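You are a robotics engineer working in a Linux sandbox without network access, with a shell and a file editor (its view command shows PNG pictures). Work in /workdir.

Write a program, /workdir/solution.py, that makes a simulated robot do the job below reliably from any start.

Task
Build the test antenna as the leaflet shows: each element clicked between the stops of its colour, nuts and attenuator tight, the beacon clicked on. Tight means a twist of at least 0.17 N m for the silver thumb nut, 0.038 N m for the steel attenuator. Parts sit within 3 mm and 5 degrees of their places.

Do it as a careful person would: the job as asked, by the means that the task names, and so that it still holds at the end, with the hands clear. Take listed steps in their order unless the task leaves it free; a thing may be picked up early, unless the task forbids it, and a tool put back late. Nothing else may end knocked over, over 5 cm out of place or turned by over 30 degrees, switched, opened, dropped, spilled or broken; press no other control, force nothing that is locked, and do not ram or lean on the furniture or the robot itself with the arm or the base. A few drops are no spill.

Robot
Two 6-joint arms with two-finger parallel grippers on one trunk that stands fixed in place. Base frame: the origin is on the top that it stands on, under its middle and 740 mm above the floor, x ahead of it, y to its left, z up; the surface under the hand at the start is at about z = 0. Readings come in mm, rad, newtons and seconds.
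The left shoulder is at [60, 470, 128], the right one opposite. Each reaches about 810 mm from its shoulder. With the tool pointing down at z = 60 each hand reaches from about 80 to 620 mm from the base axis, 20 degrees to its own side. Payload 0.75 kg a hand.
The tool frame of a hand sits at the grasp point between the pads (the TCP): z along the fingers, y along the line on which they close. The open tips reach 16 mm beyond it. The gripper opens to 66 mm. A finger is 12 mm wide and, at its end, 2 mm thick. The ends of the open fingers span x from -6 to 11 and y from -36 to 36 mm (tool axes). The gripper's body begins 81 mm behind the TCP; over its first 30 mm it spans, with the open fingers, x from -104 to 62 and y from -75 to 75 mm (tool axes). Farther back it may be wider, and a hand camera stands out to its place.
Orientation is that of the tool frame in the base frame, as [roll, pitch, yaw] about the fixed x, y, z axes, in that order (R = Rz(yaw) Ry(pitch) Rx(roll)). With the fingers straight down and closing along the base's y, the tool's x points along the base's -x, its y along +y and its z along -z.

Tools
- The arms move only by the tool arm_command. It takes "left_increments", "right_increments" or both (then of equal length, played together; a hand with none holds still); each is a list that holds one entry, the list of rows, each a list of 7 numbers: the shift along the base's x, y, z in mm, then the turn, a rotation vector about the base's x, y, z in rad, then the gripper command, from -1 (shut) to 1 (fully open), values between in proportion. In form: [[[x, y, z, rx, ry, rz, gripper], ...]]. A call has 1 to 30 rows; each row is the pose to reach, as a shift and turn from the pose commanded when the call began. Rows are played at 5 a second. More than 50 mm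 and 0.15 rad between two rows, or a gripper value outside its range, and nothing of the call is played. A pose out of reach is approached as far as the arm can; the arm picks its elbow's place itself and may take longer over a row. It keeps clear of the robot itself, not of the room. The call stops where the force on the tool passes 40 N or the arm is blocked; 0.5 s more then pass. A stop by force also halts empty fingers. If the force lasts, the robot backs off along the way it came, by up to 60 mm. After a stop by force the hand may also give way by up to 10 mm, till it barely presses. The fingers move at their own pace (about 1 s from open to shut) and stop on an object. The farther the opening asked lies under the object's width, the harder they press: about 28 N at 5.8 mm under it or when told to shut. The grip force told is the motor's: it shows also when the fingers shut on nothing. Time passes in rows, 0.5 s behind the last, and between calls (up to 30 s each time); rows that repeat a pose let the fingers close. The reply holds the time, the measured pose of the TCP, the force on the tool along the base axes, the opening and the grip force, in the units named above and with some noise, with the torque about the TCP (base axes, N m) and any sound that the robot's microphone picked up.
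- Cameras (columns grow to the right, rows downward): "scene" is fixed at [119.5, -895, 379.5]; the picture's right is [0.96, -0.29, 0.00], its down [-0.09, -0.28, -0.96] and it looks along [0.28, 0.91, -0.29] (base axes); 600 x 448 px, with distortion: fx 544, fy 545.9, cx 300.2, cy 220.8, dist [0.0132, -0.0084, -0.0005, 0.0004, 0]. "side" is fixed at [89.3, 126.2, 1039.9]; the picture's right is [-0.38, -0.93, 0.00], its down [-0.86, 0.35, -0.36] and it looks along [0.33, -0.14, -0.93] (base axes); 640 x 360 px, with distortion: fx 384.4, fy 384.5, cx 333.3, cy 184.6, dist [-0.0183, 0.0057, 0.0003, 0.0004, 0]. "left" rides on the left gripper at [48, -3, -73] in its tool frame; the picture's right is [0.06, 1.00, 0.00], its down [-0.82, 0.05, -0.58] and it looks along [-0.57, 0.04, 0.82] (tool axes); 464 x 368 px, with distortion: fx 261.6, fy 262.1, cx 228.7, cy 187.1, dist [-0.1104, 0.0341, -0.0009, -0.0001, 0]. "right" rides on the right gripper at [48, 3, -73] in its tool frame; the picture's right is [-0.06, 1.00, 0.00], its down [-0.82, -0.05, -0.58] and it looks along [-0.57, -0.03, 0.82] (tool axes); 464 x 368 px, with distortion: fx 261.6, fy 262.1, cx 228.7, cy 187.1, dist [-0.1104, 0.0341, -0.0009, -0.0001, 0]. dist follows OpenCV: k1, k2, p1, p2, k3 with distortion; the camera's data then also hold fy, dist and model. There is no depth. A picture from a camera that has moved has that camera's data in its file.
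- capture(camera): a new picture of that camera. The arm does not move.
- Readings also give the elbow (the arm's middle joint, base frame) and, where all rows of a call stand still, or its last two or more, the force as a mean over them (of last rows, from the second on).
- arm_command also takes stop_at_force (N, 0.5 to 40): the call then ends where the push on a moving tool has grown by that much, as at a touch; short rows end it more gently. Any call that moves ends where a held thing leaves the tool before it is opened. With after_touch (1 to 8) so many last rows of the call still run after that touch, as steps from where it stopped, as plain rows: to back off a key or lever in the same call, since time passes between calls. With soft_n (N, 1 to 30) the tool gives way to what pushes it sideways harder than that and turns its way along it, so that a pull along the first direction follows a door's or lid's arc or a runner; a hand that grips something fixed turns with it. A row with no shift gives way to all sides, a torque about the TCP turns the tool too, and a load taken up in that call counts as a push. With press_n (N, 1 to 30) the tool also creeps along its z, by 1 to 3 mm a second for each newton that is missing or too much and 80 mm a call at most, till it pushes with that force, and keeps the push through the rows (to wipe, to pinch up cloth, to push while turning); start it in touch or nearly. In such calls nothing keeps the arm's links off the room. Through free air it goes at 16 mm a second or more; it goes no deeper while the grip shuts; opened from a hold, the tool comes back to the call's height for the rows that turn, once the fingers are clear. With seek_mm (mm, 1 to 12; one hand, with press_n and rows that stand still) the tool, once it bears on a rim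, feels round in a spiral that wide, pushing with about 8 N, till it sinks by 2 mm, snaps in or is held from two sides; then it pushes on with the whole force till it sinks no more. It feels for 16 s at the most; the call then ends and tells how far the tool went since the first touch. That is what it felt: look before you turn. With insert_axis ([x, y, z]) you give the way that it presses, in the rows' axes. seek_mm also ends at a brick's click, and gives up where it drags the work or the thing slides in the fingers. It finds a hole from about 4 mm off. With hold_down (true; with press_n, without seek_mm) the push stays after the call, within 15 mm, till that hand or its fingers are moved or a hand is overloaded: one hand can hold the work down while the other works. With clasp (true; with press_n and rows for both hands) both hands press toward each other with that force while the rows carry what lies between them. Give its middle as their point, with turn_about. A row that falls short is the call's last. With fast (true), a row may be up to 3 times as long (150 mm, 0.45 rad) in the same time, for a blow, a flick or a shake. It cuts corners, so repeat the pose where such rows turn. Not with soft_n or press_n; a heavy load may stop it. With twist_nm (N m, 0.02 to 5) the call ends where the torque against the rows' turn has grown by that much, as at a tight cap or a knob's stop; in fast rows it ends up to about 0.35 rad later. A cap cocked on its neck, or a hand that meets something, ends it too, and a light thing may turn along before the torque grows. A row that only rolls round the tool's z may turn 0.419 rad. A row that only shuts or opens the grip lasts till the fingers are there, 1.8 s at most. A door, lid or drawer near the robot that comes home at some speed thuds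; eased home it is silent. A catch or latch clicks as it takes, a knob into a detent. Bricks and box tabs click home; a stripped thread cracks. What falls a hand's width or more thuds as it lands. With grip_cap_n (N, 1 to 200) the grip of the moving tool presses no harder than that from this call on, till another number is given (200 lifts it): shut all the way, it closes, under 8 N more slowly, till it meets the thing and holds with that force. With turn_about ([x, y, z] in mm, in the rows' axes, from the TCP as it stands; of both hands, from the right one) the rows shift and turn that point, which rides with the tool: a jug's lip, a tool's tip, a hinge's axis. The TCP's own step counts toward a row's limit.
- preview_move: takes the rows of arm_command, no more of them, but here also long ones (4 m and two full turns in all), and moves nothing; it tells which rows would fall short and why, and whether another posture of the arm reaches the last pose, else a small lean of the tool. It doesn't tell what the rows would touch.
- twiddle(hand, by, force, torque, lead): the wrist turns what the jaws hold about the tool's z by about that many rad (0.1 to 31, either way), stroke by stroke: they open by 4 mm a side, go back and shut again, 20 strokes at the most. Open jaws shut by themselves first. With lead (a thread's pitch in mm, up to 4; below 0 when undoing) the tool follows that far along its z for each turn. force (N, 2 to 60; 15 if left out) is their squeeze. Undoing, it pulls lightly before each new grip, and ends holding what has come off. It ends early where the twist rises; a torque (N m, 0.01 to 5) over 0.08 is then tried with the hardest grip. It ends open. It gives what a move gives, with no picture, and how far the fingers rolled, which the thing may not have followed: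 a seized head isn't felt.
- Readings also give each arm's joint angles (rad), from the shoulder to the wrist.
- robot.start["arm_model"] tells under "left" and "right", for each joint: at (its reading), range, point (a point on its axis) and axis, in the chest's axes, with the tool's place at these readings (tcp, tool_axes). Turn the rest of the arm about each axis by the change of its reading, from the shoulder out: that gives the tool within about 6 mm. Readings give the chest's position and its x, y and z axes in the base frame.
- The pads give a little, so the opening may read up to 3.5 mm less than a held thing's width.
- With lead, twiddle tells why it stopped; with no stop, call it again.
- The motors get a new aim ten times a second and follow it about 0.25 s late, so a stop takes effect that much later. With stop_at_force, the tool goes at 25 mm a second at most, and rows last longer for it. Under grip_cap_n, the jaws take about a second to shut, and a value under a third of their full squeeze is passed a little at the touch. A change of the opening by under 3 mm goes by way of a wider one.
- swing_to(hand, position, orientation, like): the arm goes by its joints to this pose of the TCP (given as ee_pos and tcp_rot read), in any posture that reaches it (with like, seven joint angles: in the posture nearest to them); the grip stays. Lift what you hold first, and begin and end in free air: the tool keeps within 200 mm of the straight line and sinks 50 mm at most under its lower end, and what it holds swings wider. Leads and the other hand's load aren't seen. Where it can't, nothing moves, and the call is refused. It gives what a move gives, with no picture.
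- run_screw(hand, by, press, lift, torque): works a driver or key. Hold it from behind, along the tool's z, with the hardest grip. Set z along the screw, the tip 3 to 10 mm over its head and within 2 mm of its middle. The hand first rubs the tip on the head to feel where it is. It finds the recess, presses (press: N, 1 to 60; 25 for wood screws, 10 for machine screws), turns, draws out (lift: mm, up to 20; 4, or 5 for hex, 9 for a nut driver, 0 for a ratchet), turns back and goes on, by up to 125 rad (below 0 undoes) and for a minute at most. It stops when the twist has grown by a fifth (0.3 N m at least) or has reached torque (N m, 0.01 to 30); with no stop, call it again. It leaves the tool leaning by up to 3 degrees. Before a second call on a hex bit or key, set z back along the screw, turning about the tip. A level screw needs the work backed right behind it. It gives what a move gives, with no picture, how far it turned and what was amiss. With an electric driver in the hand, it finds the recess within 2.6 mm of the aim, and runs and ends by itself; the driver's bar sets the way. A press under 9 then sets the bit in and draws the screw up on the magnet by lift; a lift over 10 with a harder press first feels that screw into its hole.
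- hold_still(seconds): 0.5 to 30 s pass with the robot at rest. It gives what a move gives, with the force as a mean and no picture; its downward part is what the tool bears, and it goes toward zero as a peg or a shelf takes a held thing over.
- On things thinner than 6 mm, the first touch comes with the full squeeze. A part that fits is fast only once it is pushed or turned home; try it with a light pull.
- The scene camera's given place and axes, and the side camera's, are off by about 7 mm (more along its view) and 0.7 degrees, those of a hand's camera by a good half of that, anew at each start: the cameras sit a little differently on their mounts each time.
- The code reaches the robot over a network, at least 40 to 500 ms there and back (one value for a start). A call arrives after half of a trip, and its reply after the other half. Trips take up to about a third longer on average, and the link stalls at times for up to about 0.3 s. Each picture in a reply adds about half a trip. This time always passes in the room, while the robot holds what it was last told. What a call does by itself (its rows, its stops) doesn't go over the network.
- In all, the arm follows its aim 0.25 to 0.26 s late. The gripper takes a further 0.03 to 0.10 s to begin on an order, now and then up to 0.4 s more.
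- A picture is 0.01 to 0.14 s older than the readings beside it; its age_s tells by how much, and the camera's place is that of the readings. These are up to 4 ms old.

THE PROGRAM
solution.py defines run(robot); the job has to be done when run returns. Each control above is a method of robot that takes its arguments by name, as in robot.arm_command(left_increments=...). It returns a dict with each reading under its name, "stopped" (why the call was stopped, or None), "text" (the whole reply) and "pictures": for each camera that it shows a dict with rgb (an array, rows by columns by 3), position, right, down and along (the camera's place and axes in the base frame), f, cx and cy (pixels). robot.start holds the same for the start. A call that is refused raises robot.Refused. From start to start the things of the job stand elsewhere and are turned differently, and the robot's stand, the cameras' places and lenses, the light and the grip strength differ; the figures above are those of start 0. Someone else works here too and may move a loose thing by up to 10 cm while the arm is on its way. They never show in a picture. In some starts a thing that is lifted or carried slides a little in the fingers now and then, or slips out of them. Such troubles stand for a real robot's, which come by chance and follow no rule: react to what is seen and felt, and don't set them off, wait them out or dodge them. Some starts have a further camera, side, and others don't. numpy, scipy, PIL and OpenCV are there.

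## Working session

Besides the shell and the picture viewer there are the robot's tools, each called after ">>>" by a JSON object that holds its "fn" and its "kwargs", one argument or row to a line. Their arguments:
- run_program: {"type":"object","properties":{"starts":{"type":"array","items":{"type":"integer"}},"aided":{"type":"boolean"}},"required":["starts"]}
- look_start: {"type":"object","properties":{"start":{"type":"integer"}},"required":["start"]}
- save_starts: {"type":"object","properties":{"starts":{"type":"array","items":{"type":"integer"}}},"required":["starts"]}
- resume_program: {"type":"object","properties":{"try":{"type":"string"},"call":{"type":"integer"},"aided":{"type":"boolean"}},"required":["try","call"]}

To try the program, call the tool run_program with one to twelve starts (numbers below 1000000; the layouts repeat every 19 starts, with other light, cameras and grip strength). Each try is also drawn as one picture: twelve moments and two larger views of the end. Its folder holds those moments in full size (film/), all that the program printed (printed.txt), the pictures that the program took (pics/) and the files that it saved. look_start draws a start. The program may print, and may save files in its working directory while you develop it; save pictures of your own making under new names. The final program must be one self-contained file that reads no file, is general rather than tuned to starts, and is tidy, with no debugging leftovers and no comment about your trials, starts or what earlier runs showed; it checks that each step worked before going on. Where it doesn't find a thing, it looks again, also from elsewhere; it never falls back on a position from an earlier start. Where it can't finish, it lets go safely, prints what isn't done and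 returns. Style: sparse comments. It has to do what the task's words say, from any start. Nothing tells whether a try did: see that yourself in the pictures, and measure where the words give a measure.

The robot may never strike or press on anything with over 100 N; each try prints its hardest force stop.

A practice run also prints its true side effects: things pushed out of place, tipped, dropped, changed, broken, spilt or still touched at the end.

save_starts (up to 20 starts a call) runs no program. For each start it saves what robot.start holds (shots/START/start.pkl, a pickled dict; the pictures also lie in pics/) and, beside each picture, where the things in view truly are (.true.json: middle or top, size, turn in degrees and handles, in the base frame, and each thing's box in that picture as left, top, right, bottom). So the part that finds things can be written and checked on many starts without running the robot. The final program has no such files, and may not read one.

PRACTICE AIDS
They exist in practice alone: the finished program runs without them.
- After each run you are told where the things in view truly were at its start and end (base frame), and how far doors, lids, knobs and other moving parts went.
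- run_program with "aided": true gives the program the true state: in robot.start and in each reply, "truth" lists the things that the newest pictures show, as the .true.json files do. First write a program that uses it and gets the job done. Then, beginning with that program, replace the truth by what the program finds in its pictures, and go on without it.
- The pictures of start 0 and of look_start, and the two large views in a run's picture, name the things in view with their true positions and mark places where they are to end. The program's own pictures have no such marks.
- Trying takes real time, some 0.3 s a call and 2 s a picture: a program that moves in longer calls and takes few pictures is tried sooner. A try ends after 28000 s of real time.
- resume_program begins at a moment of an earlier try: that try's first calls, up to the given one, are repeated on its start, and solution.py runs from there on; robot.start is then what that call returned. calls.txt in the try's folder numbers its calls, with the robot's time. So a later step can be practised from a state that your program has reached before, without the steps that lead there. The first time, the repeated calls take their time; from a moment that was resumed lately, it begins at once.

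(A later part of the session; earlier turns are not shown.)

```bash
cd /workdir && ls -la . src ex runs | head -120 && wc -l src/*.py ex/*.py *.py
```

```text
.:
total 316
drwxr-xr-x  9 agent agent  4096 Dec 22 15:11 .
drwxr-xr-x 22 root  root   4096 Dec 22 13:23 ..
-rw-r--r--  1 agent agent  2484 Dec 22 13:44 P.json
-rw-r--r--  1 agent agent  1729 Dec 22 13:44 armfit.py
-rw-r--r--  1 agent agent  2344 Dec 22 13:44 armfit2.py
-rw-r--r--  1 agent agent  4875 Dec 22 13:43 ba.py
-rw-r--r--  1 agent agent  1405 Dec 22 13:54 band.py
-rwxr-xr-x  1 agent agent   120 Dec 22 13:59 bx.sh
-rw-r--r--  1 agent agent  1891 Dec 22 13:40 cal0.py
-rw-r--r--  1 agent agent 27358 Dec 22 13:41 cams0.pkl
-rw-r--r--  1 agent agent 96598 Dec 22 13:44 cams1.pkl
-rw-r--r--  1 agent agent  2192 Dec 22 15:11 dev.py
-rw-r--r--  1 agent agent  1696 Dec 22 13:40 dev0.py
drwxr-xr-x  2 agent agent  4096 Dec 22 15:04 ex
-rw-r--r--  1 agent agent  2871 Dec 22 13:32 exbase.py
-rw-r--r--  1 agent agent  2523 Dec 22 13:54 fing.py
-rw-r--r--  1 agent agent  2986 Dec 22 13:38 fit0.py
-rw-r--r--  1 agent agent   670 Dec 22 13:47 idn.py
-rw-r--r--  1 agent agent   906 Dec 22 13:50 idn2.py
-rw-r--r--  1 agent agent  1106 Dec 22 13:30 kin0.py
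-rw-r--r--  1 agent agent  4316 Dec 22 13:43 models.py
-rw-r--r--  1 agent agent   802 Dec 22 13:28 mont.py
-rw-r--r--  1 agent agent  1420 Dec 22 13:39 ortho0.py
drwxr-xr-x  2 agent agent  4096 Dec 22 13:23 pics
-rw-r--r--  1 agent agent   862 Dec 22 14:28 plot.py
drwxr-xr-x 26 agent agent  4096 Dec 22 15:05 runs
drwxr-xr-x 37 agent agent  4096 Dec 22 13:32 shots
-rw-r--r--  1 agent agent   564 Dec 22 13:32 showlog.py
-rw-r--r--  1 agent agent   735 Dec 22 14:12 sl.py
-rw-r--r--  1 agent agent 44173 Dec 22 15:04 solution.py
drwxr-xr-x  2 agent agent  4096 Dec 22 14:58 src
drwxr-xr-x  3 agent agent  4096 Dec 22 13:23 start0
-rw-r--r--  1 agent agent   765 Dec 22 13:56 t1.py
-rw-r--r--  1 agent agent   886 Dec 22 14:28 t2.py
-rw-r--r--  1 agent agent   427 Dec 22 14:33 t3.py
-rw-r--r--  1 agent agent  1034 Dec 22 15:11 t4.py
-rw-r--r--  1 agent agent   794 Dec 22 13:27 tab.py
drwxr-xr-x  2 agent agent  4096 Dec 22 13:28 v

ex:
total 52
drwxr-xr-x 2 agent agent 4096 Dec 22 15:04 .
drwxr-xr-x 9 agent agent 4096 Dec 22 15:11 ..
-rw-r--r-- 1 agent agent 1563 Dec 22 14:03 common.py
-rw-r--r-- 1 agent agent  782 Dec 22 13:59 e1.py
-rw-r--r-- 1 agent agent 1232 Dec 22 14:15 e2.py
-rw-r--r-- 1 agent agent 1213 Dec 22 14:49 e3.py
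-rw-r--r-- 1 agent agent 1321 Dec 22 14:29 e4.py
-rw-r--r-- 1 agent agent  843 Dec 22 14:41 e5.py
-rw-r--r-- 1 agent agent  525 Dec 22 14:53 e6.py
-rw-r--r-- 1 agent agent 2215 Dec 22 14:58 e7.py
-rw-r--r-- 1 agent agent 2283 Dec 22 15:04 e8.py
-rw-r--r-- 1 agent agent 6673 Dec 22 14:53 prim.py

runs:
total 104
drwxr-xr-x 26 agent agent 4096 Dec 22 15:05 .
drwxr-xr-x  9 agent agent 4096 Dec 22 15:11 ..
drwxr-xr-x  3 agent agent 4096 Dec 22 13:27 002_start1
drwxr-xr-x  4 agent agent 4096 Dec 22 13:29 003_start0
drwxr-xr-x  4 agent agent 4096 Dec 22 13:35 005_start1
drwxr-xr-x  4 agent agent 4096 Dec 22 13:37 006_start1
drwxr-xr-x  4 agent agent 4096 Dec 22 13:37 006_start101
drwxr-xr-x  4 agent agent 4096 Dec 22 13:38 006_start18
drwxr-xr-x  4 agent agent 4096 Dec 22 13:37 006_start23
drwxr-xr-x  4 agent agent 4096 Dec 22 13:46 007_start1
drwxr-xr-x  4 agent agent 4096 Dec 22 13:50 008_start1
drwxr-xr-x  4 agent agent 4096 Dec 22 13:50 008_start2
drwxr-xr-x  4 agent agent 4096 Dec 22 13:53 009_start2
drwxr-xr-x  4 agent agent 4096 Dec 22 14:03 010_start17
drwxr-xr-x  4 agent agent 4096 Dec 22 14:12 011_start17
drwxr-xr-x  4 agent agent 4096 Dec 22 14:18 012_start17
drwxr-xr-x  4 agent agent 4096 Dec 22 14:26 013_start17
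drwxr-xr-x  4 agent agent 4096 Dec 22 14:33 014_start1
drwxr-xr-x  4 agent agent 4096 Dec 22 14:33 014_start17
drwxr-xr-x  4 agent agent 4096 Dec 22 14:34 015_start17
drwxr-xr-x  4 agent agent 4096 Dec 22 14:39 016_start17
drwxr-xr-x  4 agent agent 4096 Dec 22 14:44 017_start17
drwxr-xr-x  4 agent agent 4096 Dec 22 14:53 018_start17
drwxr-xr-x  4 agent agent 4096 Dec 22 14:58 019_start17
drwxr-xr-x  4 agent agent 4096 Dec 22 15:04 020_start17
drwxr-xr-x  4 agent agent 4096 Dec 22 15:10 021_start17

src:
total 52
drwxr-xr-x 2 agent agent  4096 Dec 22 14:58 .
drwxr-xr-x 9 agent agent  4096 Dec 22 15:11 ..
-rw-r--r-- 1 agent agent  1790 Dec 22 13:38 10_geom.py
-rw-r--r-- 1 agent agent  4415 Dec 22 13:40 20_shape.py
-rw-r--r-- 1 agent agent  5699 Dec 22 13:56 25_kit.py
-rw-r--r-- 1 agent agent  6746 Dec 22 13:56 30_view.py
-rw-r--r-- 1 agent agent 15004 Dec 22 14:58 40_arm.py
    96 src/10_geom.py
    91 src/20_shape.py
    94 src/25_kit.py
   141 src/30_view.py
   300 src/40_arm.py
    29 ex/common.py
    11 ex/e1.py
    20 ex/e2.py
    21 ex/e3.py
    25 ex/e4.py
    13 ex/e5.py
     8 ex/e6.py
    32 ex/e7.py
    30 ex/e8.py
    99 ex/prim.py
    23 armfit.py
    27 armfit2.py
    72 ba.py
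    22 band.py
    28 cal0.py
    42 dev.py
    30 dev0.py
    54 exbase.py
    35 fing.py
    54 fit0.py
    11 idn.py
    14 idn2.py
    20 kin0.py
    47 models.py
    15 mont.py
    26 ortho0.py
    12 plot.py
    10 showlog.py
     8 sl.py
   880 solution.py
    11 t1.py
    15 t2.py
     7 t3.py
    11 t4.py
    10 tab.py
  2494 total
```

```bash
cd /workdir && cat src/10_geom.py src/20_shape.py src/25_kit.py
```

```text
"""Builds the test antenna: posts, bushes, boom, nuts, elements, attenuator and beacon."""
import itertools

import cv2
import numpy as np
from scipy.spatial import ConvexHull
from scipy.spatial.transform import Rotation

cv2.setNumThreads(1)

# ---------------------------------------------------------------- geometry (mm, poses are 4 x 4)

EX, EY, EZ = np.eye(3)
DEG = np.pi / 180
DOWN = np.diag([-1.0, 1.0, -1.0])
norm = np.linalg.norm


def unit(v):
    v = np.asarray(v, float)
    return v / (norm(v, axis=-1, keepdims=True) + 1e-12)


def skew(v):
    return np.array([[0, -v[2], v[1]], [v[2], 0, -v[0]], [-v[1], v[0], 0]])


def rot(v):
    return cv2.Rodrigues(np.array(v, float))[0]


def rotvec(R):
    return Rotation.from_matrix(R[:3, :3]).as_rotvec()


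def rx(deg):
    return rot(EX * deg * DEG)


def ry(deg):
    return rot(EY * deg * DEG)


def rz(deg):
    return rot(EZ * deg * DEG)


def angle(a, b):
    return np.arccos(np.clip(unit(a) @ unit(b), -1, 1)) / DEG


def onto(a, b):
    return rot(unit(np.cross(a, b)) * angle(a, b) * DEG)


def pose(p=(0, 0, 0), R=np.eye(3)):
    T = np.eye(4)
    T[:3, :3], T[:3, 3] = R, p
    return T


def inv(T):
    return pose(-T[:3, 3] @ T[:3, :3], T[:3, :3].T)


def at(T, P):
    return np.asarray(P, float) @ T[:3, :3].T + T[:3, 3]


def shifted(T, v):
    return pose(T[:3, 3] + v, T[:3, :3])


def turned(T, R, about):
    return pose(about + R @ (T[:3, 3] - about), R @ T[:3, :3])


def step(x):
    return pose(x[:3], rot(x[3:]))


def unstep(T):
    return np.r_[T[:3, 3], rotvec(T)]


def adjoint(T):
    A = np.zeros((6, 6))
    A[:3, :3] = A[3:, 3:] = T[:3, :3]
    A[:3, 3:] = skew(T[:3, 3]) @ T[:3, :3]
    return A


def spread(mm, deg):
    return np.diag(np.r_[np.ones(3) * mm, np.ones(3) * deg * DEG] ** 2)


# ---------------------------------------------------------------- solids


def box(x, y, z):
    sides = [(-s, s) if np.isscalar(s) else s for s in (x, y, z)]
    return np.array(list(itertools.product(*sides)), float)


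def lathe(*profile, n=20):
    a = (np.arange(n) + 0.5) * 2 * np.pi / n
    k = 2 / (1 + np.cos(np.pi / n)) if n > 6 else 1
    return np.concatenate([np.c_[k * r * np.cos(a), k * r * np.sin(a), np.full(n, z)] for r, z in profile])


def drum(r, z0, z1, n=20):
    return lathe((r, z0), (r, z1), n=n)


def slab(x, y, z, r):
    return np.concatenate([drum(r, *z, n=16) + c for c in box(x - r, y - r, (0,))])


class Shape:
    """A union of convex solids, each given as (vertices, material), with points along its edges and faces."""

    def __init__(self, solids, spacing=2.0):
        self.solids = [v for v, _ in solids]
        self.material = np.array([MATERIALS.index(m) for _, m in solids])
        planes, edges, faces = [], [], []
        rng = np.random.default_rng(0)
        for k, V in enumerate(self.solids):
            hull = ConvexHull(V)
            eq = hull.equations
            planes.append(eq[np.unique(eq.round(4) + 0.0, axis=0, return_index=True)[1]])
            gap = min(spacing, max(1.5, np.ptp(V, axis=0).max() / 15))
            for i, m in itertools.product(range(len(eq)), range(3)):
                j = hull.neighbors[i, m]
                if j > i and eq[i, :3] @ eq[j, :3] < 0.9999:
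                    a, b = V[np.delete(hull.simplices[i], m)]
                    n = max(1, round(norm(b - a) / gap)) if norm(b - a) > 0.5 else 0
                    edges += [[*(a + (b - a) * (s + 0.5) / n), *((b - a) / n), *eq[i, :3], *eq[j, :3], k]
                              for s in range(n)]
            tri = V[hull.simplices]
            area = norm(np.cross(tri[:, 1] - tri[:, 0], tri[:, 2] - tri[:, 0]), axis=1) / 2
            i = rng.choice(len(tri), int(area.sum() / (1.6 * spacing) ** 2) + 1, p=area / area.sum())
            points = np.einsum("nk,nkd->nd", rng.dirichlet([1, 1, 1], len(i)), tri[i])
            faces.append(np.c_[points, eq[i, :3], np.full(len(i), k)])
        self.first = np.cumsum([0] + [len(p) for p in planes[:-1]])
        self.planes = np.concatenate(planes).astype("f4")
        E, F = np.array(edges), np.concatenate(faces)
        E = E[self.real(E[:, :3], E[:, 6:9], E[:, 9:12], E[:, 12].astype(int))]
        F = F[self.distance(F[:, :3] + 0.02 * F[:, 3:6]) > 0]
        self.points, self.along, self.n1, self.n2 = np.split(E[:, :12], 4, axis=1)
        self.owner = E[:, 12].astype(int)
        self.sharp = (self.n1 * self.n2).sum(1) < 0.8
        self.skin, self.skin_normal, self.skin_material = F[:, :3], F[:, 3:6], self.material[F[:, 6].astype(int)]
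        V = np.concatenate(self.solids)
        self.hull = V[ConvexHull(V).vertices]

    def distances(self, P):
        return np.maximum.reduceat(P.astype("f4") @ self.planes[:, :3].T + self.planes[:, 3], self.first, axis=-1)

    def distance(self, P):
        return self.distances(P).min(-1)

    def real(self, P, n1, n2, owner):
        """Drops edges that are buried or lie in a flat face of one material."""
        same = self.material[None] == self.material[owner, None]
        a, b = [((self.distances(P + 0.3 * unit(m - n * (m * n).sum(1)[:, None]) - 0.01 * n) < 0) & same).any(1)
                for m, n in ((n1, n2), (n2, n1))]
        return (a == b) & (self.distance(P + 0.03 * (n1 + n2) + 0.0) > -0.1) & np.any(
            [self.distance(P + 0.03 * n - 0.01 * m) > 0 for m, n in ((n1, n2), (n2, n1))], axis=0)

    def hits(self, eye, P):
        """Where each solid is first met on the way from the eye (0) to each point (1)."""
        a = self.planes[:, :3] @ eye.astype("f4") + self.planes[:, 3]
        b = self.planes[:, :3] @ (P - eye).astype("f4").T
        t = -a[:, None] / np.where(b == 0, 1e-9, b)
        enter = np.maximum.reduceat(np.where(b < 0, t, 0), self.first)
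        leave = np.minimum.reduceat(np.where(b < 0, np.inf, t), self.first)
        return np.where(enter < leave - 1e-4, enter, np.inf)

    def hides(self, eye, P):
        return self.hits(eye, P).min(0, initial=np.inf) < 1 - 0.3 / norm(P - eye, axis=1)

    def facing(self, eye):
        f1, f2 = [((eye - self.points) * n).sum(1) > 0 for n in (self.n1, self.n2)]
        i = np.flatnonzero((f1 != f2) | (f1 & self.sharp))
        return i, (f1 != f2)[i]


# ---------------------------------------------------------------- the kit, in the bench's frame

# Per material: range of log brightness, log(R/G), log(B/G), spread along and across that hue.
COLOURS = {
    "table": (-0.5, 0.3, 0.01, -0.03, 0.05, 0.05), "board": (-0.7, -0.15, -0.16, -0.1, 0.05, 0.04),
    "mat": (-0.7, -0.15, -0.43, -0.15, 0.1, 0.05), "dark": (-1.9, -0.6, 0.0, 0.01, 0.06, 0.05),
    "paper": (-0.1, 0.6, 0.02, -0.04, 0.04, 0.04), "hole": (-2.8, -0.5, 0.01, 0.0, 0.2, 0.2),
    "metal": (-0.7, 0.6, -0.03, -0.02, 0.09, 0.04), "steel": (-0.8, 0.6, -0.02, -0.1, 0.08, 0.05),
    "gold": (-1.0, 0.5, 0.13, -0.65, 0.25, 0.08), "copper": (-0.8, 0.5, 0.45, -0.5, 0.3, 0.12),
    "black": (-2.6, -0.8, -0.01, -0.03, 0.08, 0.08), "white": (-0.6, 0.6, -0.01, -0.05, 0.05, 0.05),
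    "cream": (-0.6, 0.6, 0.01, -0.07, 0.08, 0.04), "brown": (-1.5, -0.3, 0.42, -0.3, 0.17, 0.08),
    "red": (-1.0, 0.5, 1.05, -0.1, 0.35, 0.1), "orange": (-0.85, 0.5, 0.6, -0.8, 0.3, 0.12),
    "yellow": (-0.6, 0.6, 0.12, -1.05, 0.4, 0.08), "green": (-1.0, 0.3, -0.85, -0.6, 0.3, 0.08),
    "blue": (-1.0, 0.4, -0.55, 0.5, 0.25, 0.1), "purple": (-1.2, 0.3, 0.42, 0.65, 0.25, 0.1),
    "teal": (-1.2, 0.1, -0.7, 0.0, 0.25, 0.08),
}
MATERIALS = list(COLOURS)
PALETTE = np.array(list(COLOURS.values()), "f4")

# Per element: the middle of its stops along the boom, and its length.
ELEMENTS = {"white": (-102.2, 62), "black": (-138.2, 68), "brown": (-64, 55), "red": (-30, 54), "orange": (4, 53),
            "yellow": (38, 52), "green": (72, 51), "blue": (106, 50), "purple": (140.1, 49)}
BASE_X, BASE_TOP, STUD_Y, STUD_TOP, BOARD_TOP = 365.6, 21.5, 176.2, 103.8, 8.0
LEG, BOOM_SIDE = 9.6, 15.0


def bench():
    arrow = (BASE_TOP - 1, BASE_TOP + 0.2)
    S = [(slab(130, 380, (0, BOARD_TOP), 10) + [355, 0, 0], "board"),
         (slab(150, 243.7, (0, 0.3), 10) + [140.5, 98.5, 0], "mat"),
         (slab(27.8, 191.8, (BOARD_TOP, BASE_TOP), 4) + [BASE_X, 0, 0], "dark"),
         (box(4.4, (-72, 0.1), arrow) + [357.3, 0, 0], "yellow"),
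         (np.r_[box(13.2, (-72,), arrow), box((0,), (-98,), arrow)] + [357.3, 0, 0], "yellow"),
         (box((0, 2), 203.1, (0, 330)) @ ry(30).T + [526.1, 0, 8.5], "paper")]
    for s in (-1, 1):
        stud = [BASE_X, s * STUD_Y, 0]
        S += [(box(112.7, 7, (BOARD_TOP, 17.4)) + [361.1, s * 320.3, 0], "dark"),
              (box(16.8, 3.7, (BOARD_TOP, 15)) + [273, s * 120.1, 0], "dark"),
              (drum(2.9, BASE_TOP, 90.5, 12) + stud, "steel"),
              (lathe((2.9, 90.5), (2.9, STUD_TOP - 2), (1.4, STUD_TOP), n=12) + stud, "metal")]
        S += [(drum(2.5, BOARD_TOP, 15, 12) + [x, s * y, 0], "dark")
              for x, y in ((295, 236), (360, 236), (425, 236), (450, 60))]
        for t in (-1, 1):
            S += [(box((t * 27.8, t * 34.5), (s * 178, s * 198.5), (BOARD_TOP, 12.5)) + [BASE_X, 0, 0], "dark"),
                  (box((t * 14, t * 34.5), (s * 191.8, s * 198.5), (BOARD_TOP, 12.5)) + [BASE_X, 0, 0], "dark")]
    return Shape(S, 7)


def saddle(half, colour):
    legs = [np.r_[box(half, (s * 7.7, s * 11.3), (4, LEG)), box(half, (s * 10, s * 11.3), (0,))] for s in (-1, 1)]
    return [(solid, colour) for solid in [box(half, 11.3, (LEG, 16.6))] + legs]


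def parts():
    S = {colour: saddle(6.8, colour) + [(box(6.8, 6.8, (16.6, 32)), colour),
                                        (drum(1.3, -n / 2, n / 2, 12) @ rx(90).T + [0, 0, 14.3], "metal")]
         for colour, (_, n) in ELEMENTS.items()}
    S["white"] = saddle(10.9, "white") + [
        (box(10.9, 10, (16.6, 30)), "white"), (drum(4.6, 30, 32.6, 12), "gold"), (drum(2.9, 32.6, 39, 12), "gold"),
        (np.r_[box(1, 27, (15.5, 23.5)), box(1, 31, (19.5,))], "copper")]
    S["post"] = [(drum(9.9, 0, 46), "black"), (drum(3.4, -0.1, 46.1, 12), "hole")]
    S["bush"] = [(drum(12, 0, 12, 28), "cream"), (drum(3.4, -0.1, 12.1, 12), "hole")]
    S["nut"] = [(drum(12.3, 3.7, 14, 28), "metal"), (drum(7, 0, 3.7, 12), "metal"), (drum(3.2, -0.1, 14.1, 12), "hole")]
    S["attenuator"] = [(drum(6.8, 0, 25.7), "steel"), (drum(6.9, 13.5, 20.9), "red"), (drum(2.7, 25.7, 34, 12), "gold")]
    S["beacon"] = [(drum(10.7, 10, 35.1), "teal"), (drum(6.2, 0, 10), "gold")]
    S["boom"] = [(box(190, 7.5, (0, BOOM_SIDE)), "metal")]
    for s in (-1, 1):
        S["boom"] += [(drum(3.7, -0.1, BOOM_SIDE + 0.1, 12) + [s * STUD_Y, 0, 0], "hole")]
        S["boom"] += [(box(1.3, 7.5, (BOOM_SIDE, 18.2)) + [x + s * (13 if colour == "white" else 9), 0, 0], colour)
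                      for colour, (x, _) in ELEMENTS.items()]
    return {kind: Shape(solids, 3 if kind == "boom" else 1.5) for kind, solids in S.items()}


def finger(s, *depths):
    return np.concatenate([box((-1.4 - 0.358 * d, 8.63 + 0.206 * d), (s * 0.099 * d, s * (1.43 + 0.42 * d)), (15.9 - d,))
                           for d in depths])


BENCH, SHAPES = bench(), parts()
# The two bins, the leaflet's prop and the wall.
FURNITURE = Shape([(v, "dark") for v in (
    box((200, 640), (397, 560), (0, 62)), box((195, 725), (-560, -389), (0, 95)),
    np.r_[box((535, 740), 205, (0,)), box((695,), 205, (290,))], box((745, 760), 560, (0, 400)))], 12)

TIP = np.array([3.6, 0, 15.9])
FINGERS = {s: Shape([(finger(s, 0, 50), "black")]) for s in (-1, 1)}
JAW = Shape([(finger(1, 0, 95), "black"), (box((10, 36), (4, 26), (-70, -40)), "black")], 12)
JAW_SLICES = [finger(1, d, d + 15) for d in range(0, 90, 15)] + [box((0, 26), (5, 26), (-70, -44))]
# The gripper's body with its cameras and the wrist, grown by a margin.
PALM = Shape([(v, "black") for v in (
    box((-38, 36), 82, (-135, -64)), box((30, 70), 20, (-110, -60)),
    box((-114, -45), 34, (-165, -96)), box((-50, 45), 42, (-245, -120)))], 12)
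```

```bash
cd /workdir && cat src/30_view.py src/40_arm.py
```

```text
# ---------------------------------------------------------------- pictures


def tones(rgb):
    """Log brightness and two log colour ratios."""
    L = np.log(rgb + np.float32(0.06))
    return np.stack([np.log(rgb.max(-1) + np.float32(0.06)), L[..., 0] - L[..., 1], L[..., 2] - L[..., 1]], -1)


def likeness(tone, material):
    lo, hi, a, b, along, across = np.moveaxis(PALETTE[material], -1, 0)
    size = np.hypot(a, b) + 1e-6
    da, db = tone[..., 1] - a, tone[..., 2] - b
    off = np.maximum(np.maximum(lo - tone[..., 0], tone[..., 0] - hi), 0) / 0.15
    d = off ** 2 + ((da * a + db * b) / size / along) ** 2 + ((db * a - da * b) / size / across) ** 2
    return 1 / (1 + (d / 3) ** 2)


def sample(image, uv):
    flat = np.clip(uv, -9, 9999).astype("f4").reshape(-1, 2)
    rows = np.pad(flat, ((0, 1024 - len(flat) % 1024), (0, 0))).reshape(-1, 1024, 2)
    out = cv2.remap(image, rows, None, cv2.INTER_LINEAR, borderMode=cv2.BORDER_REPLICATE)
    return out.reshape((-1,) + image.shape[2:])[:len(flat)].reshape(uv.shape[:-1] + image.shape[2:])


class View:
    """A picture, its camera's pose T, and what is known to stand in the way."""

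    def __init__(self, picture, T, white):
        self.raw, self.T = picture["rgb"], T
        self.focal = np.array([picture["f"], picture.get("fy", picture["f"])])
        self.middle = np.array([picture["cx"], picture["cy"]])
        self.dist = np.array(picture.get("dist", np.zeros(5)), float)
        self.free = np.zeros(self.raw.shape[:2], np.uint8)
        self.free[3:-3, 3:-3] = 1
        self.screens = []
        self.balance(white)

    def balance(self, white):
        rgb = self.raw.astype("f4")
        burnt = np.clip((rgb.min(-1, keepdims=True) - 215) / 35, 0, 1)
        rgb /= np.float32(white)
        self.rgb = rgb + burnt * (rgb.mean(-1, keepdims=True) - rgb)

    def project(self, X):
        z = np.maximum(X[..., 2], 1)
        x, y = np.clip(X[..., 0] / z, -2, 2), np.clip(X[..., 1] / z, -2, 2)
        k1, k2, p1, p2 = self.dist[:4]
        r = x * x + y * y
        k = 1 + r * (k1 + k2 * r) + 2 * (p1 * y + p2 * x)
        return np.stack([x * k + p2 * r, y * k + p1 * r], -1) * self.focal + self.middle

    def pixel(self, P):
        return self.project(at(inv(self.T), P))

    def rays(self, uv):
        xy = ((np.array(uv, float) - self.middle) / self.focal).reshape(-1, 1, 2)
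        xy = cv2.undistortPoints(xy, np.eye(3), self.dist)[:, 0]
        return unit(np.c_[xy, np.ones(len(xy))]) @ self.T[:3, :3].T

    def ground(self, uv, z):
        d = self.rays(uv)
        return self.T[:3, 3] + d * ((z - self.T[2, 3]) / np.minimum(d[:, 2], -0.01))[:, None]

    def sees(self, P):
        ok = sample(self.free, self.pixel(P)) > 0
        for shape, T in self.screens:
            Ti = inv(T)
            ok[ok] = ~shape.hides(at(Ti, self.T[:3, 3]), at(Ti, P[ok]))
        return ok

    def outline(self, shape, T):
        """The visible edge points: index, whether on a solid's outline, pixel, outward normal, length."""
        C = inv(self.T) @ T
        eye = inv(C)[:3, 3]
        i, rim = shape.facing(eye)
        ok = self.sees(at(T, shape.points[i]))
        ok[ok] = ~shape.hides(eye, shape.points[i[ok]])
        i, rim = i[ok], rim[ok]
        P = shape.points[i]
        uv, ahead, out = self.project(at(C, [P, P + 0.1 * shape.along[i], P + 0.1 * (shape.n1[i] + shape.n2[i])]))
        normal = unit(ahead - uv)[:, ::-1] * [1, -1]
        normal *= np.where(((out - uv) * normal).sum(1) < 0, -1, 1)[:, None]
        return i, rim, uv, normal, 10 * norm(ahead - uv, axis=1)

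    def match(self, shape, T, reach):
        """For each edge point: the best edges nearby (offset, strength) and how it shifts with the pose."""
        i, rim, uv, normal, length = self.outline(shape, T)
        stride = 0.5 if reach < 6 else 1.0
        pad, half = int(2 / stride), int(1 / stride)
        s = np.arange(-int(reach / stride) - pad, int(reach / stride) + pad + 1) * stride
        line = uv[:, None] + s[:, None] * normal[:, None]
        side = (normal[:, ::-1] * [1, -1] * np.clip(length / 3, 0.5, 2)[:, None])[:, None]
        rgb = sample(self.rgb, np.stack([line - side, line, line + side])).mean(0)
        like = likeness(tones(rgb), shape.material[shape.owner[i], None])
        slope = norm(np.roll(rgb, -half, 1) - np.roll(rgb, half, 1), axis=2)
        before, after = np.roll(slope, 1, 1), np.roll(slope, -1, 1)
        inner = np.maximum(np.roll(like, pad, 1), np.roll(like, half, 1))
        outer = np.roll(like, -pad, 1)
        contrast = slope / np.sqrt(rgb.mean(2) + 0.15)
        strength = contrast ** 2 / (contrast ** 2 + 0.07 ** 2) * (0.1 + 0.9 * inner)
        strength *= np.where(rim[:, None], 1 - 0.6 * outer, 0.1 + 0.6 * outer)
        strength *= (slope > before) & (slope >= after) & (abs(s) <= reach) & (sample(self.free, line) > 0)
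        offset = s + 0.5 * stride * (after - before) / np.maximum(2 * slope - before - after, 1e-6)
        best = np.argsort(-strength, 1)[:, :3]
        strength, offset = np.take_along_axis(strength, best, 1), np.take_along_axis(offset, best, 1)
        P = shape.points[i]
        moved = self.project(at(inv(self.T) @ T, P + 0.1 * np.eye(3)[:, None]))
        g = 10 * ((moved - uv) * normal).sum(2).T
        return dict(index=i, offset=np.where(strength > 0, offset, 99), strength=strength, rim=rim,
                    weight=np.minimum(length, 6) / 6, J=np.c_[g, np.cross(P, g)])


def assign(m, shift, sigma):
    r = m["offset"] - shift[:, None]
    w = m["strength"] * np.exp(-0.5 * (r / sigma) ** 2)
    total = w.sum(1)
    return (w * r).sum(1) / (total + 1e-9), m["weight"] * total / (total + 0.25)


def fit(views, shape, T0, cov, reaches=(8, 3), start=None):
    """Fits a shape's pose to the edges in the views; cov is that of T0, in its own axes.

    Gives the pose, the information gained, and the share of the outline that was found."""
    prior = np.linalg.inv(cov)
    T = T0 if start is None else start
    for reach in reaches:
        found = [v.match(shape, T, reach) for v in views]
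        m = {key: np.concatenate([f[key] for f in found]) for key in found[0]}
        J, x, off = m["J"], np.zeros(6), unstep(inv(T0) @ T)
        for sigma in np.geomspace(reach / 2, max(0.6, reach / 8), 6):
            r, w = assign(m, J @ x, sigma)
            w = w / (0.8 * sigma) ** 2
            gained = J.T * w @ J
            x += np.linalg.solve(gained + prior, J.T @ (w * r) - prior @ (off + x))
        T = T @ step(x)
    hit = (m["strength"] * np.exp(-0.5 * (m["offset"] - (J @ x)[:, None]) ** 2)).max(1, initial=0)
    w = m["weight"] * np.where(m["rim"], 1, 0.3)
    return T, gained, float(np.minimum(hit / 0.4, 1) @ w / (w.sum() + 1))


# ---------------------------------------------------------------- an arm

UPPER, FORE, HAND = np.array([59.5, 0, 300.0]), 300.0, 199.9
LOWEST = np.array([-2.9, -1.2, 0.42, -1.5, 0.35, -2.98])
HIGHEST = np.array([2.9, 1.19, 2.7, 1.5, 2.13, 2.98])
JITTER = np.array([0.06, 0.14, 0.22, 0.09, 0.13, 0.09]) * DEG
SHOULDER, ROLL = np.eye(6)[[1, 5]]
OPEN = 66.0


class Trouble(Exception):
    pass


class Arm:
    """Kinematics, calibrated from the hand's pictures, and moves that allow for the joints' friction.

    cal holds the offsets of the joints, of the camera on its mount, and of the arm's foot on the bench."""

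    def __init__(self, robot, name):
        self.robot, self.name = robot, name
        self.side = 1 if name == "left" else -1
        self.shoulder = np.add(robot.start["arm_model"][name]["point"][1], robot.start["chest position"])
        self.read(robot.start)
        picture = robot.start["pictures"][name]
        axes = np.c_[picture["right"], picture["down"], picture["along"]]
        self.given_mount = step(unstep(inv(self.chain(self.q)[2]) @ pose(picture["position"], axes)))
        self.adopt(np.zeros(18))
        self.info = np.diag(np.r_[np.array([1, 1, 1, 3, 3, 3]) * DEG, [5] * 3, [0.5 * DEG] * 3,
                                  40, 200, 5, [0.5 * DEG] * 2, 3 * DEG] ** -2)
        self.white = np.full(3, 185.0)
        self.trim = np.zeros(12)
        self.doubt = np.diag(np.tile(JITTER, 3) ** 2 / 2)
        self.restart(8.0)
        self.opening = OPEN
        self.held = None

    def adopt(self, cal):
        self.cal = cal
        self.mount = self.given_mount @ step(cal[6:12])
        self.foot = pose(self.shoulder) @ step(cal[12:]) @ pose(-self.shoulder)

    def read(self, reply):
        self.reply = reply
        R = Rotation.from_euler("xyz", reply[self.name + "_tcp_rot"]).as_matrix()
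        self.q = self.angles(pose(reply[self.name + "_ee_pos"], R))
        self.gap = reply[self.name + "_finger_gap"]
        self.force = np.array(reply[self.name + "_contact_force"], float)
        return reply

    def chain(self, q):
        """Points on the joints' axes, the axes, and the tool's pose, as the robot reckons them."""
        s, q = -self.side, q / DEG
        R1 = rz(s * q[0]) @ ry(q[1])
        R2 = R1 @ ry(q[2])
        R4 = R2 @ rz(s * q[3]) @ ry(q[4])
        elbow = self.shoulder + R1 @ UPPER
        wrist = elbow + FORE * R2[:, 2]
        return (np.array([self.shoulder, self.shoulder, elbow, wrist, wrist, wrist]),
                np.array([s * EZ, R1[:, 1], R1[:, 1], s * R2[:, 2], R4[:, 1], s * R4[:, 2]]),
                pose(wrist + HAND * R4[:, 2], R4 @ rz(s * q[5])))

    def angles(self, T):
        s, upper, bend = -self.side, norm(UPPER), np.arctan2(UPPER[0], UPPER[2])
        w = T[:3, 3] - HAND * T[:3, 2] - self.shoulder
        waist = np.arctan2(w[1], w[0])
        e = np.arccos(np.clip((w @ w - upper ** 2 - FORE ** 2) / (2 * upper * FORE), -1, 1))
        lean = np.arctan2(np.hypot(w[0], w[1]), w[2]) - np.arctan2(FORE * np.sin(e), upper + FORE * np.cos(e))
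        M = (rot(waist * EZ) @ rot((lean + e) * EY)).T @ T[:3, :3]
        return np.array([s * waist, lean - bend, e + bend, s * np.arctan2(M[1, 2], M[0, 2]),
                         np.arccos(np.clip(M[2, 2], -1, 1)), s * np.arctan2(M[2, 1], -M[2, 0])])

    def tool(self, q=None):
        return self.foot @ self.chain((self.q if q is None else q) + self.cal[:6])[2]

    def joints(self, T):
        return self.angles(inv(self.foot) @ T) - self.cal[:6]

    def reaches(self, T):
        q = self.joints(T)
        return bool(np.all((LOWEST < q) & (q < HIGHEST)))

    def jacobian(self, point, q=None):
        origins, axes, _ = self.chain((self.q if q is None else q) + self.cal[:6])
        axes = axes @ self.foot[:3, :3].T
        return np.r_[np.cross(axes, point - at(self.foot, origins)).T, axes.T]

    # ---- moves

    def lag(self, q):
        """The middle and half width of the band within which a command leaves each joint at rest."""
        origins, axes, T = self.chain(q)
        load = np.zeros(6)
        for kg, middle, n in ((0.8, 0.3 * origins[1] + 0.7 * origins[2], 2),
                              (0.85, 0.4 * origins[2] + 0.6 * origins[3], 3), (0.9, at(T, [-12, 0, -125]), 5)):
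            load[:n] -= 9.81e-3 * kg * np.cross(axes[:n], middle - origins[:n])[:, 2]
        band = DEG * ([0.16, 0.53, 0.03, 0.15, 0.23, 0.25] + abs(load) * [0, 0.08, 0.13, 0.25, 0.4, 0])
        return self.trim[:6] - 0.15 * DEG * load, np.clip(band + self.trim[6:], 0.5 * band, 2 * band)

    def aim(self, q, push):
        middle, band = self.lag(q)
        return self.chain(q + middle + band * push)[2]

    def restart(self, mm=2.0):
        self.command = self.aim(self.q, 0)
        self.doubt[12:] = self.doubt[:, 12:] = 0
        self.doubt[12:, 12:] = spread(mm, mm / 4)

    def learn(self, before, push):
        """A Kalman update of the bands and of the commanded pose, from where the joints came to rest."""
        moved = self.q - before
        far = min(abs(moved[:5]).max(), 0.5)
        way = np.sign(push) * (abs(push) > 0.75) * (abs(moved) > 0.1 * DEG)
        middle, band = self.lag(self.q)
        rest = self.q + middle + way * band
        T = self.chain(rest)[2]
        back = np.linalg.pinv(self.jacobian(self.tool(rest)[:3, 3], rest))
        miss = back @ np.r_[self.command[:3, 3] - T[:3, 3], rotvec(self.command @ inv(T))]
        self.doubt += np.diag(np.r_[(0.02 + 2 * far) * JITTER ** 2, 0.1 * far * JITTER ** 2, np.zeros(6)])
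        H, i = np.c_[np.eye(6), np.diag(way), back], way != 0
        noise = (back @ spread(0.6, 0.1) @ back.T + np.diag(0.3 * JITTER ** 2)) * (1 + 20 * far)
        gain = self.doubt @ H[i].T @ np.linalg.inv((H @ self.doubt @ H.T + noise)[i][:, i])
        x = gain @ miss[i]
        self.doubt -= gain @ H[i] @ self.doubt
        self.trim += x[:12]
        self.command = pose(self.command[:3, 3] - x[12:15], rot(-x[15:]) @ self.command[:3, :3])

    def play(self, path, opening=None, push=None, touching=False, **options):
        """Plays joint angles row by row, until the end or a stop. Idle joints are left to their friction."""
        self.opening = self.opening if opening is None else opening
        grip = float(np.clip(2 * self.opening / OPEN - 1, -1, 1))
        before, q, way, aim, rows = self.q, self.q, np.zeros(6), self.command, []
        stride = 3 if options.get("fast") else 1
        for goal in path:
            way = np.clip(way + (goal - q) / (0.1 * DEG), -1, 1) if push is None else push
            new = self.aim(goal, way)
            shift, turn = new[:3, 3] - aim[:3, 3], rotvec(new @ inv(aim))
            n = int(max(norm(shift) / 49, norm(turn) / 0.145) / stride) + 1
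            rows += [pose(aim[:3, 3] + shift * k / n, rot(turn * k / n) @ aim[:3, :3]) for k in range(1, n + 1)]
            q, aim = goal, new
        while rows:
            steps = []
            while rows and len(steps) < 30 and (not steps or norm(steps[-1][3:6]) < 2.65):
                T = rows.pop(0)
                steps.append(np.r_[T[:3, 3] - self.command[:3, 3], rotvec(T @ inv(self.command)), grip].tolist())
            self.read(self.robot.arm_command(**{self.name + "_increments": [steps]}, **options))
            self.command = T
            if self.reply["stopped"]:
                self.restart()
                return self.reply
        if not touching:
            self.learn(before, way)
        return self.reply

    def between(self, a, b, pace=35.0):
        """Joint angles from a to b, at most pace mm apart."""
        T = [self.tool(a + (b - a) * t) for t in np.linspace(0, 1, 4)]
        n = 3 * max(max(norm(v[:3, 3] - u[:3, 3]) / pace, norm(rotvec(v @ inv(u))) / 0.125) for u, v in zip(T, T[1:]))
        return list(np.linspace(a, b, int(n) + 2)[1:])

    def straight(self, A, B, pace=20.0):
        shift, turn = B[:3, 3] - A[:3, 3], rotvec(B @ inv(A))
        n = int(max(norm(shift) / pace, norm(turn) / 0.125)) + 1
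        return [self.joints(pose(A[:3, 3] + shift * k / n, rot(turn * k / n) @ A[:3, :3])) for k in range(1, n + 1)]

    def line(self, T, pace=20.0, **options):
        return self.play(self.straight(self.tool(), T, pace), **options)

    def grip(self, opening, **options):
        return self.play([self.q], opening, touching=True, **options)

    def roll(self, to, pace=0.42, **options):
        goal = self.q + ROLL * (to - self.q[5])
        path = np.linspace(self.q, goal, int(abs(to - self.q[5]) / pace) + 2)[1:]
        return self.play(path, touching=True, fast=pace > 0.14, **options)

    def settle(self, T, point=TIP, mm=(0.5, 0.5, 1.2), deg=(1, 1, 1), tries=5, **options):
        """Corrects until a point of the tool is where the pose T has it, with as few joints as will do."""
        tolerance = np.r_[mm, np.array(deg) * DEG]
        for attempt in range(tries + 1):
            now = self.tool()
            error = np.r_[at(T, point) - at(now, point), rotvec(T @ inv(now))] / tolerance
            if abs(error).max() < 1 or attempt == tries:
                return abs(error).max()
            J = self.jacobian(at(now, point)) / tolerance[:, None]
            middle, band = self.lag(self.q)
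            was, choices = (self.angles(self.command) - self.q - middle) / band, []
            for free in list(itertools.product((1, 0), repeat=6))[:-1]:
                dq = np.linalg.lstsq(J * free, error, rcond=None)[0] * free
                push = np.where(dq == 0, was, np.sign(dq) * np.clip(np.sign(dq) * was, 0.8, 2))
                stir = abs(dq + (push - was) * band) @ [500, 500, 400, 215, 215, 60]
                choices.append((stir + 0.1 * sum(free) + 8 * np.sum((J @ dq - error) ** 4), *dq, *push))
            dq, push = np.reshape(min(choices)[1:], (2, 6))
            self.play([self.q + dq], push=push, **options)

    # ---- pictures

    def look(self):
        picture = self.robot.capture(camera=self.name)["pictures"][self.name]
        view = View(picture, None, self.white)
        view.q, view.gap = self.q, self.gap
        self.pose_view(view)
        return view

    def pose_view(self, view, margin=3):
        view.tool = self.tool(view.q)
        view.T = view.tool @ self.mount
        view.free[3:-3, 3:-3] = 1
        for s, solid in itertools.product((-1, 1), JAW_SLICES):
            uv = view.pixel(at(view.tool, (solid + [0, view.gap / 2, 0]) * [1, s, 1]))
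            outline = cv2.convexHull(uv.round().astype(np.int32))
            cv2.fillConvexPoly(view.free, outline, 0)
            cv2.polylines(view.free, [outline], True, 0, 2 * margin)

    def camera_jacobian(self, view):
        ahead = np.kron(np.eye(2), view.T[:3, :3].T)
        foot = adjoint(inv(view.T) @ self.foot @ pose(self.shoulder))
        return np.c_[ahead @ self.jacobian(view.T[:3, 3], view.q), np.eye(6), foot]

    def calibrate(self, views, reaches, fingers=False):
        """Refines cal so that the bench, and the fingers if asked, fit the edges in the views."""
        start = self.cal
        for reach in reaches:
            terms = []
            for view in views:
                J = self.camera_jacobian(view)
                terms.append((view.match(BENCH, np.eye(4), reach), -adjoint(view.T), J))
                if fingers:
                    view.free[3:-3, 3:-3] = 1
                    for s, shape in FINGERS.items():
                        T = pose([0, s * view.gap / 2, 0])
                        m = view.match(shape, view.tool @ T, 2 * reach - 3)
                        m["weight"] *= m["rim"] & (shape.points[m["index"], 2] > -28)
                        terms.append((m, -adjoint(inv(T) @ self.mount), np.eye(6, 18, 6)))
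            x = np.zeros(18)
            for sigma in np.geomspace(reach / 2, max(0.6, reach / 8), 5):
                info, pull = self.info.copy(), self.info @ (start - self.cal - x)
                for m, A, J in terms:
                    G = m["J"] @ A
                    r, w = assign(m, G @ (J @ x), sigma)
                    H = G.T * w @ G / sigma ** 2
                    damped = J.T @ np.linalg.inv(np.eye(6) + H @ spread(0.25, 0.06))
                    info += damped @ H @ J
                    pull += damped @ (G.T @ (w * r)) / sigma ** 2
                x += np.linalg.solve(info, pull)
            self.adopt(self.cal + x)
            for view in views:
                self.pose_view(view, max(3, int(reach)))
        self.info = info

    def locate(self, views):
        """Finds the bench with no first guess: lays what is green in the views over its plan, then calibrates."""
        plan = np.zeros((300, 400), "f4")
        for solid, material in zip(BENCH.solids, BENCH.material):
            corners = cv2.convexHull((solid[:, 1::-1] / 4 + [200, 50]).round().astype(np.int32))
            cv2.fillConvexPoly(plan, corners, float(MATERIALS[material] in ("board", "mat")))
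        rays, green, raw = [], [], []
        for view in views:
            self.pose_view(view, 25)
            v, u = np.nonzero(view.free[::9, ::9])
            raw.append(cv2.blur(view.raw, (5, 5))[9 * v, 9 * u] + 5.0)
            green.append(np.log(raw[-1]) @ [-1, 2, -1])
            rays.append(view.rays(9 * np.c_[u, v]) @ view.T[:3, :3])
        raw, green = np.concatenate(raw), np.concatenate(green)
        green = np.clip((green - np.median(green[abs(green - 0.04) < 0.12]) - 0.06) / 0.12, 0, 1)
        scale = np.diag(self.info) ** -0.5

        def floor(z):
            self.adopt(z * scale)
            points = []
            for view, d in zip(views, rays):
                C = self.tool(view.q) @ self.mount
                d = d @ C[:3, :3].T
                points.append(C[:3, 3] + d * ((6 - C[2, 3]) / np.minimum(d[:, 2], -0.05))[:, None])
            return np.concatenate(points)

        def misfit(z, soft):
            return sample(soft, floor(z)[:, 1::-1] / 4 + [200, 50]) - green

        def descend(z, blurs):
            for blur in blurs:
                soft = cv2.GaussianBlur(plan, (0, 0), blur / 4)
                for _ in range(3):
                    J = np.stack([(misfit(z + e, soft) - misfit(z - e, soft)) / (2 * e.max())
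                                  for e in np.diag(np.minimum(0.3, 3 / scale))], 1)
                    z = z - np.linalg.solve(J.T @ J + np.eye(18), J.T @ misfit(z, soft) + z)
            return np.sum(misfit(z, soft) ** 2) + z @ z, tuple(z)

        rough = min(descend(np.eye(18)[13] * y / scale, (25,)) for y in (-150, -50, 50, 150))[1]
        P = floor(np.array(descend(np.array(rough), (14, 7))[1]))
        board = (green > 0.9) & (abs(P[:, 0] - 355) < 115) & (abs(P[:, 1]) < 365)
        if board.sum() < 100:
            raise Trouble("the bench is not in sight")
        self.white = (np.median(raw[board], axis=0) - 5) / [0.547, 0.65, 0.588]
        for view in views:
            view.balance(self.white)
            self.pose_view(view, 20)
        self.calibrate(views, (20, 12, 8, 5, 3), fingers=True)
```

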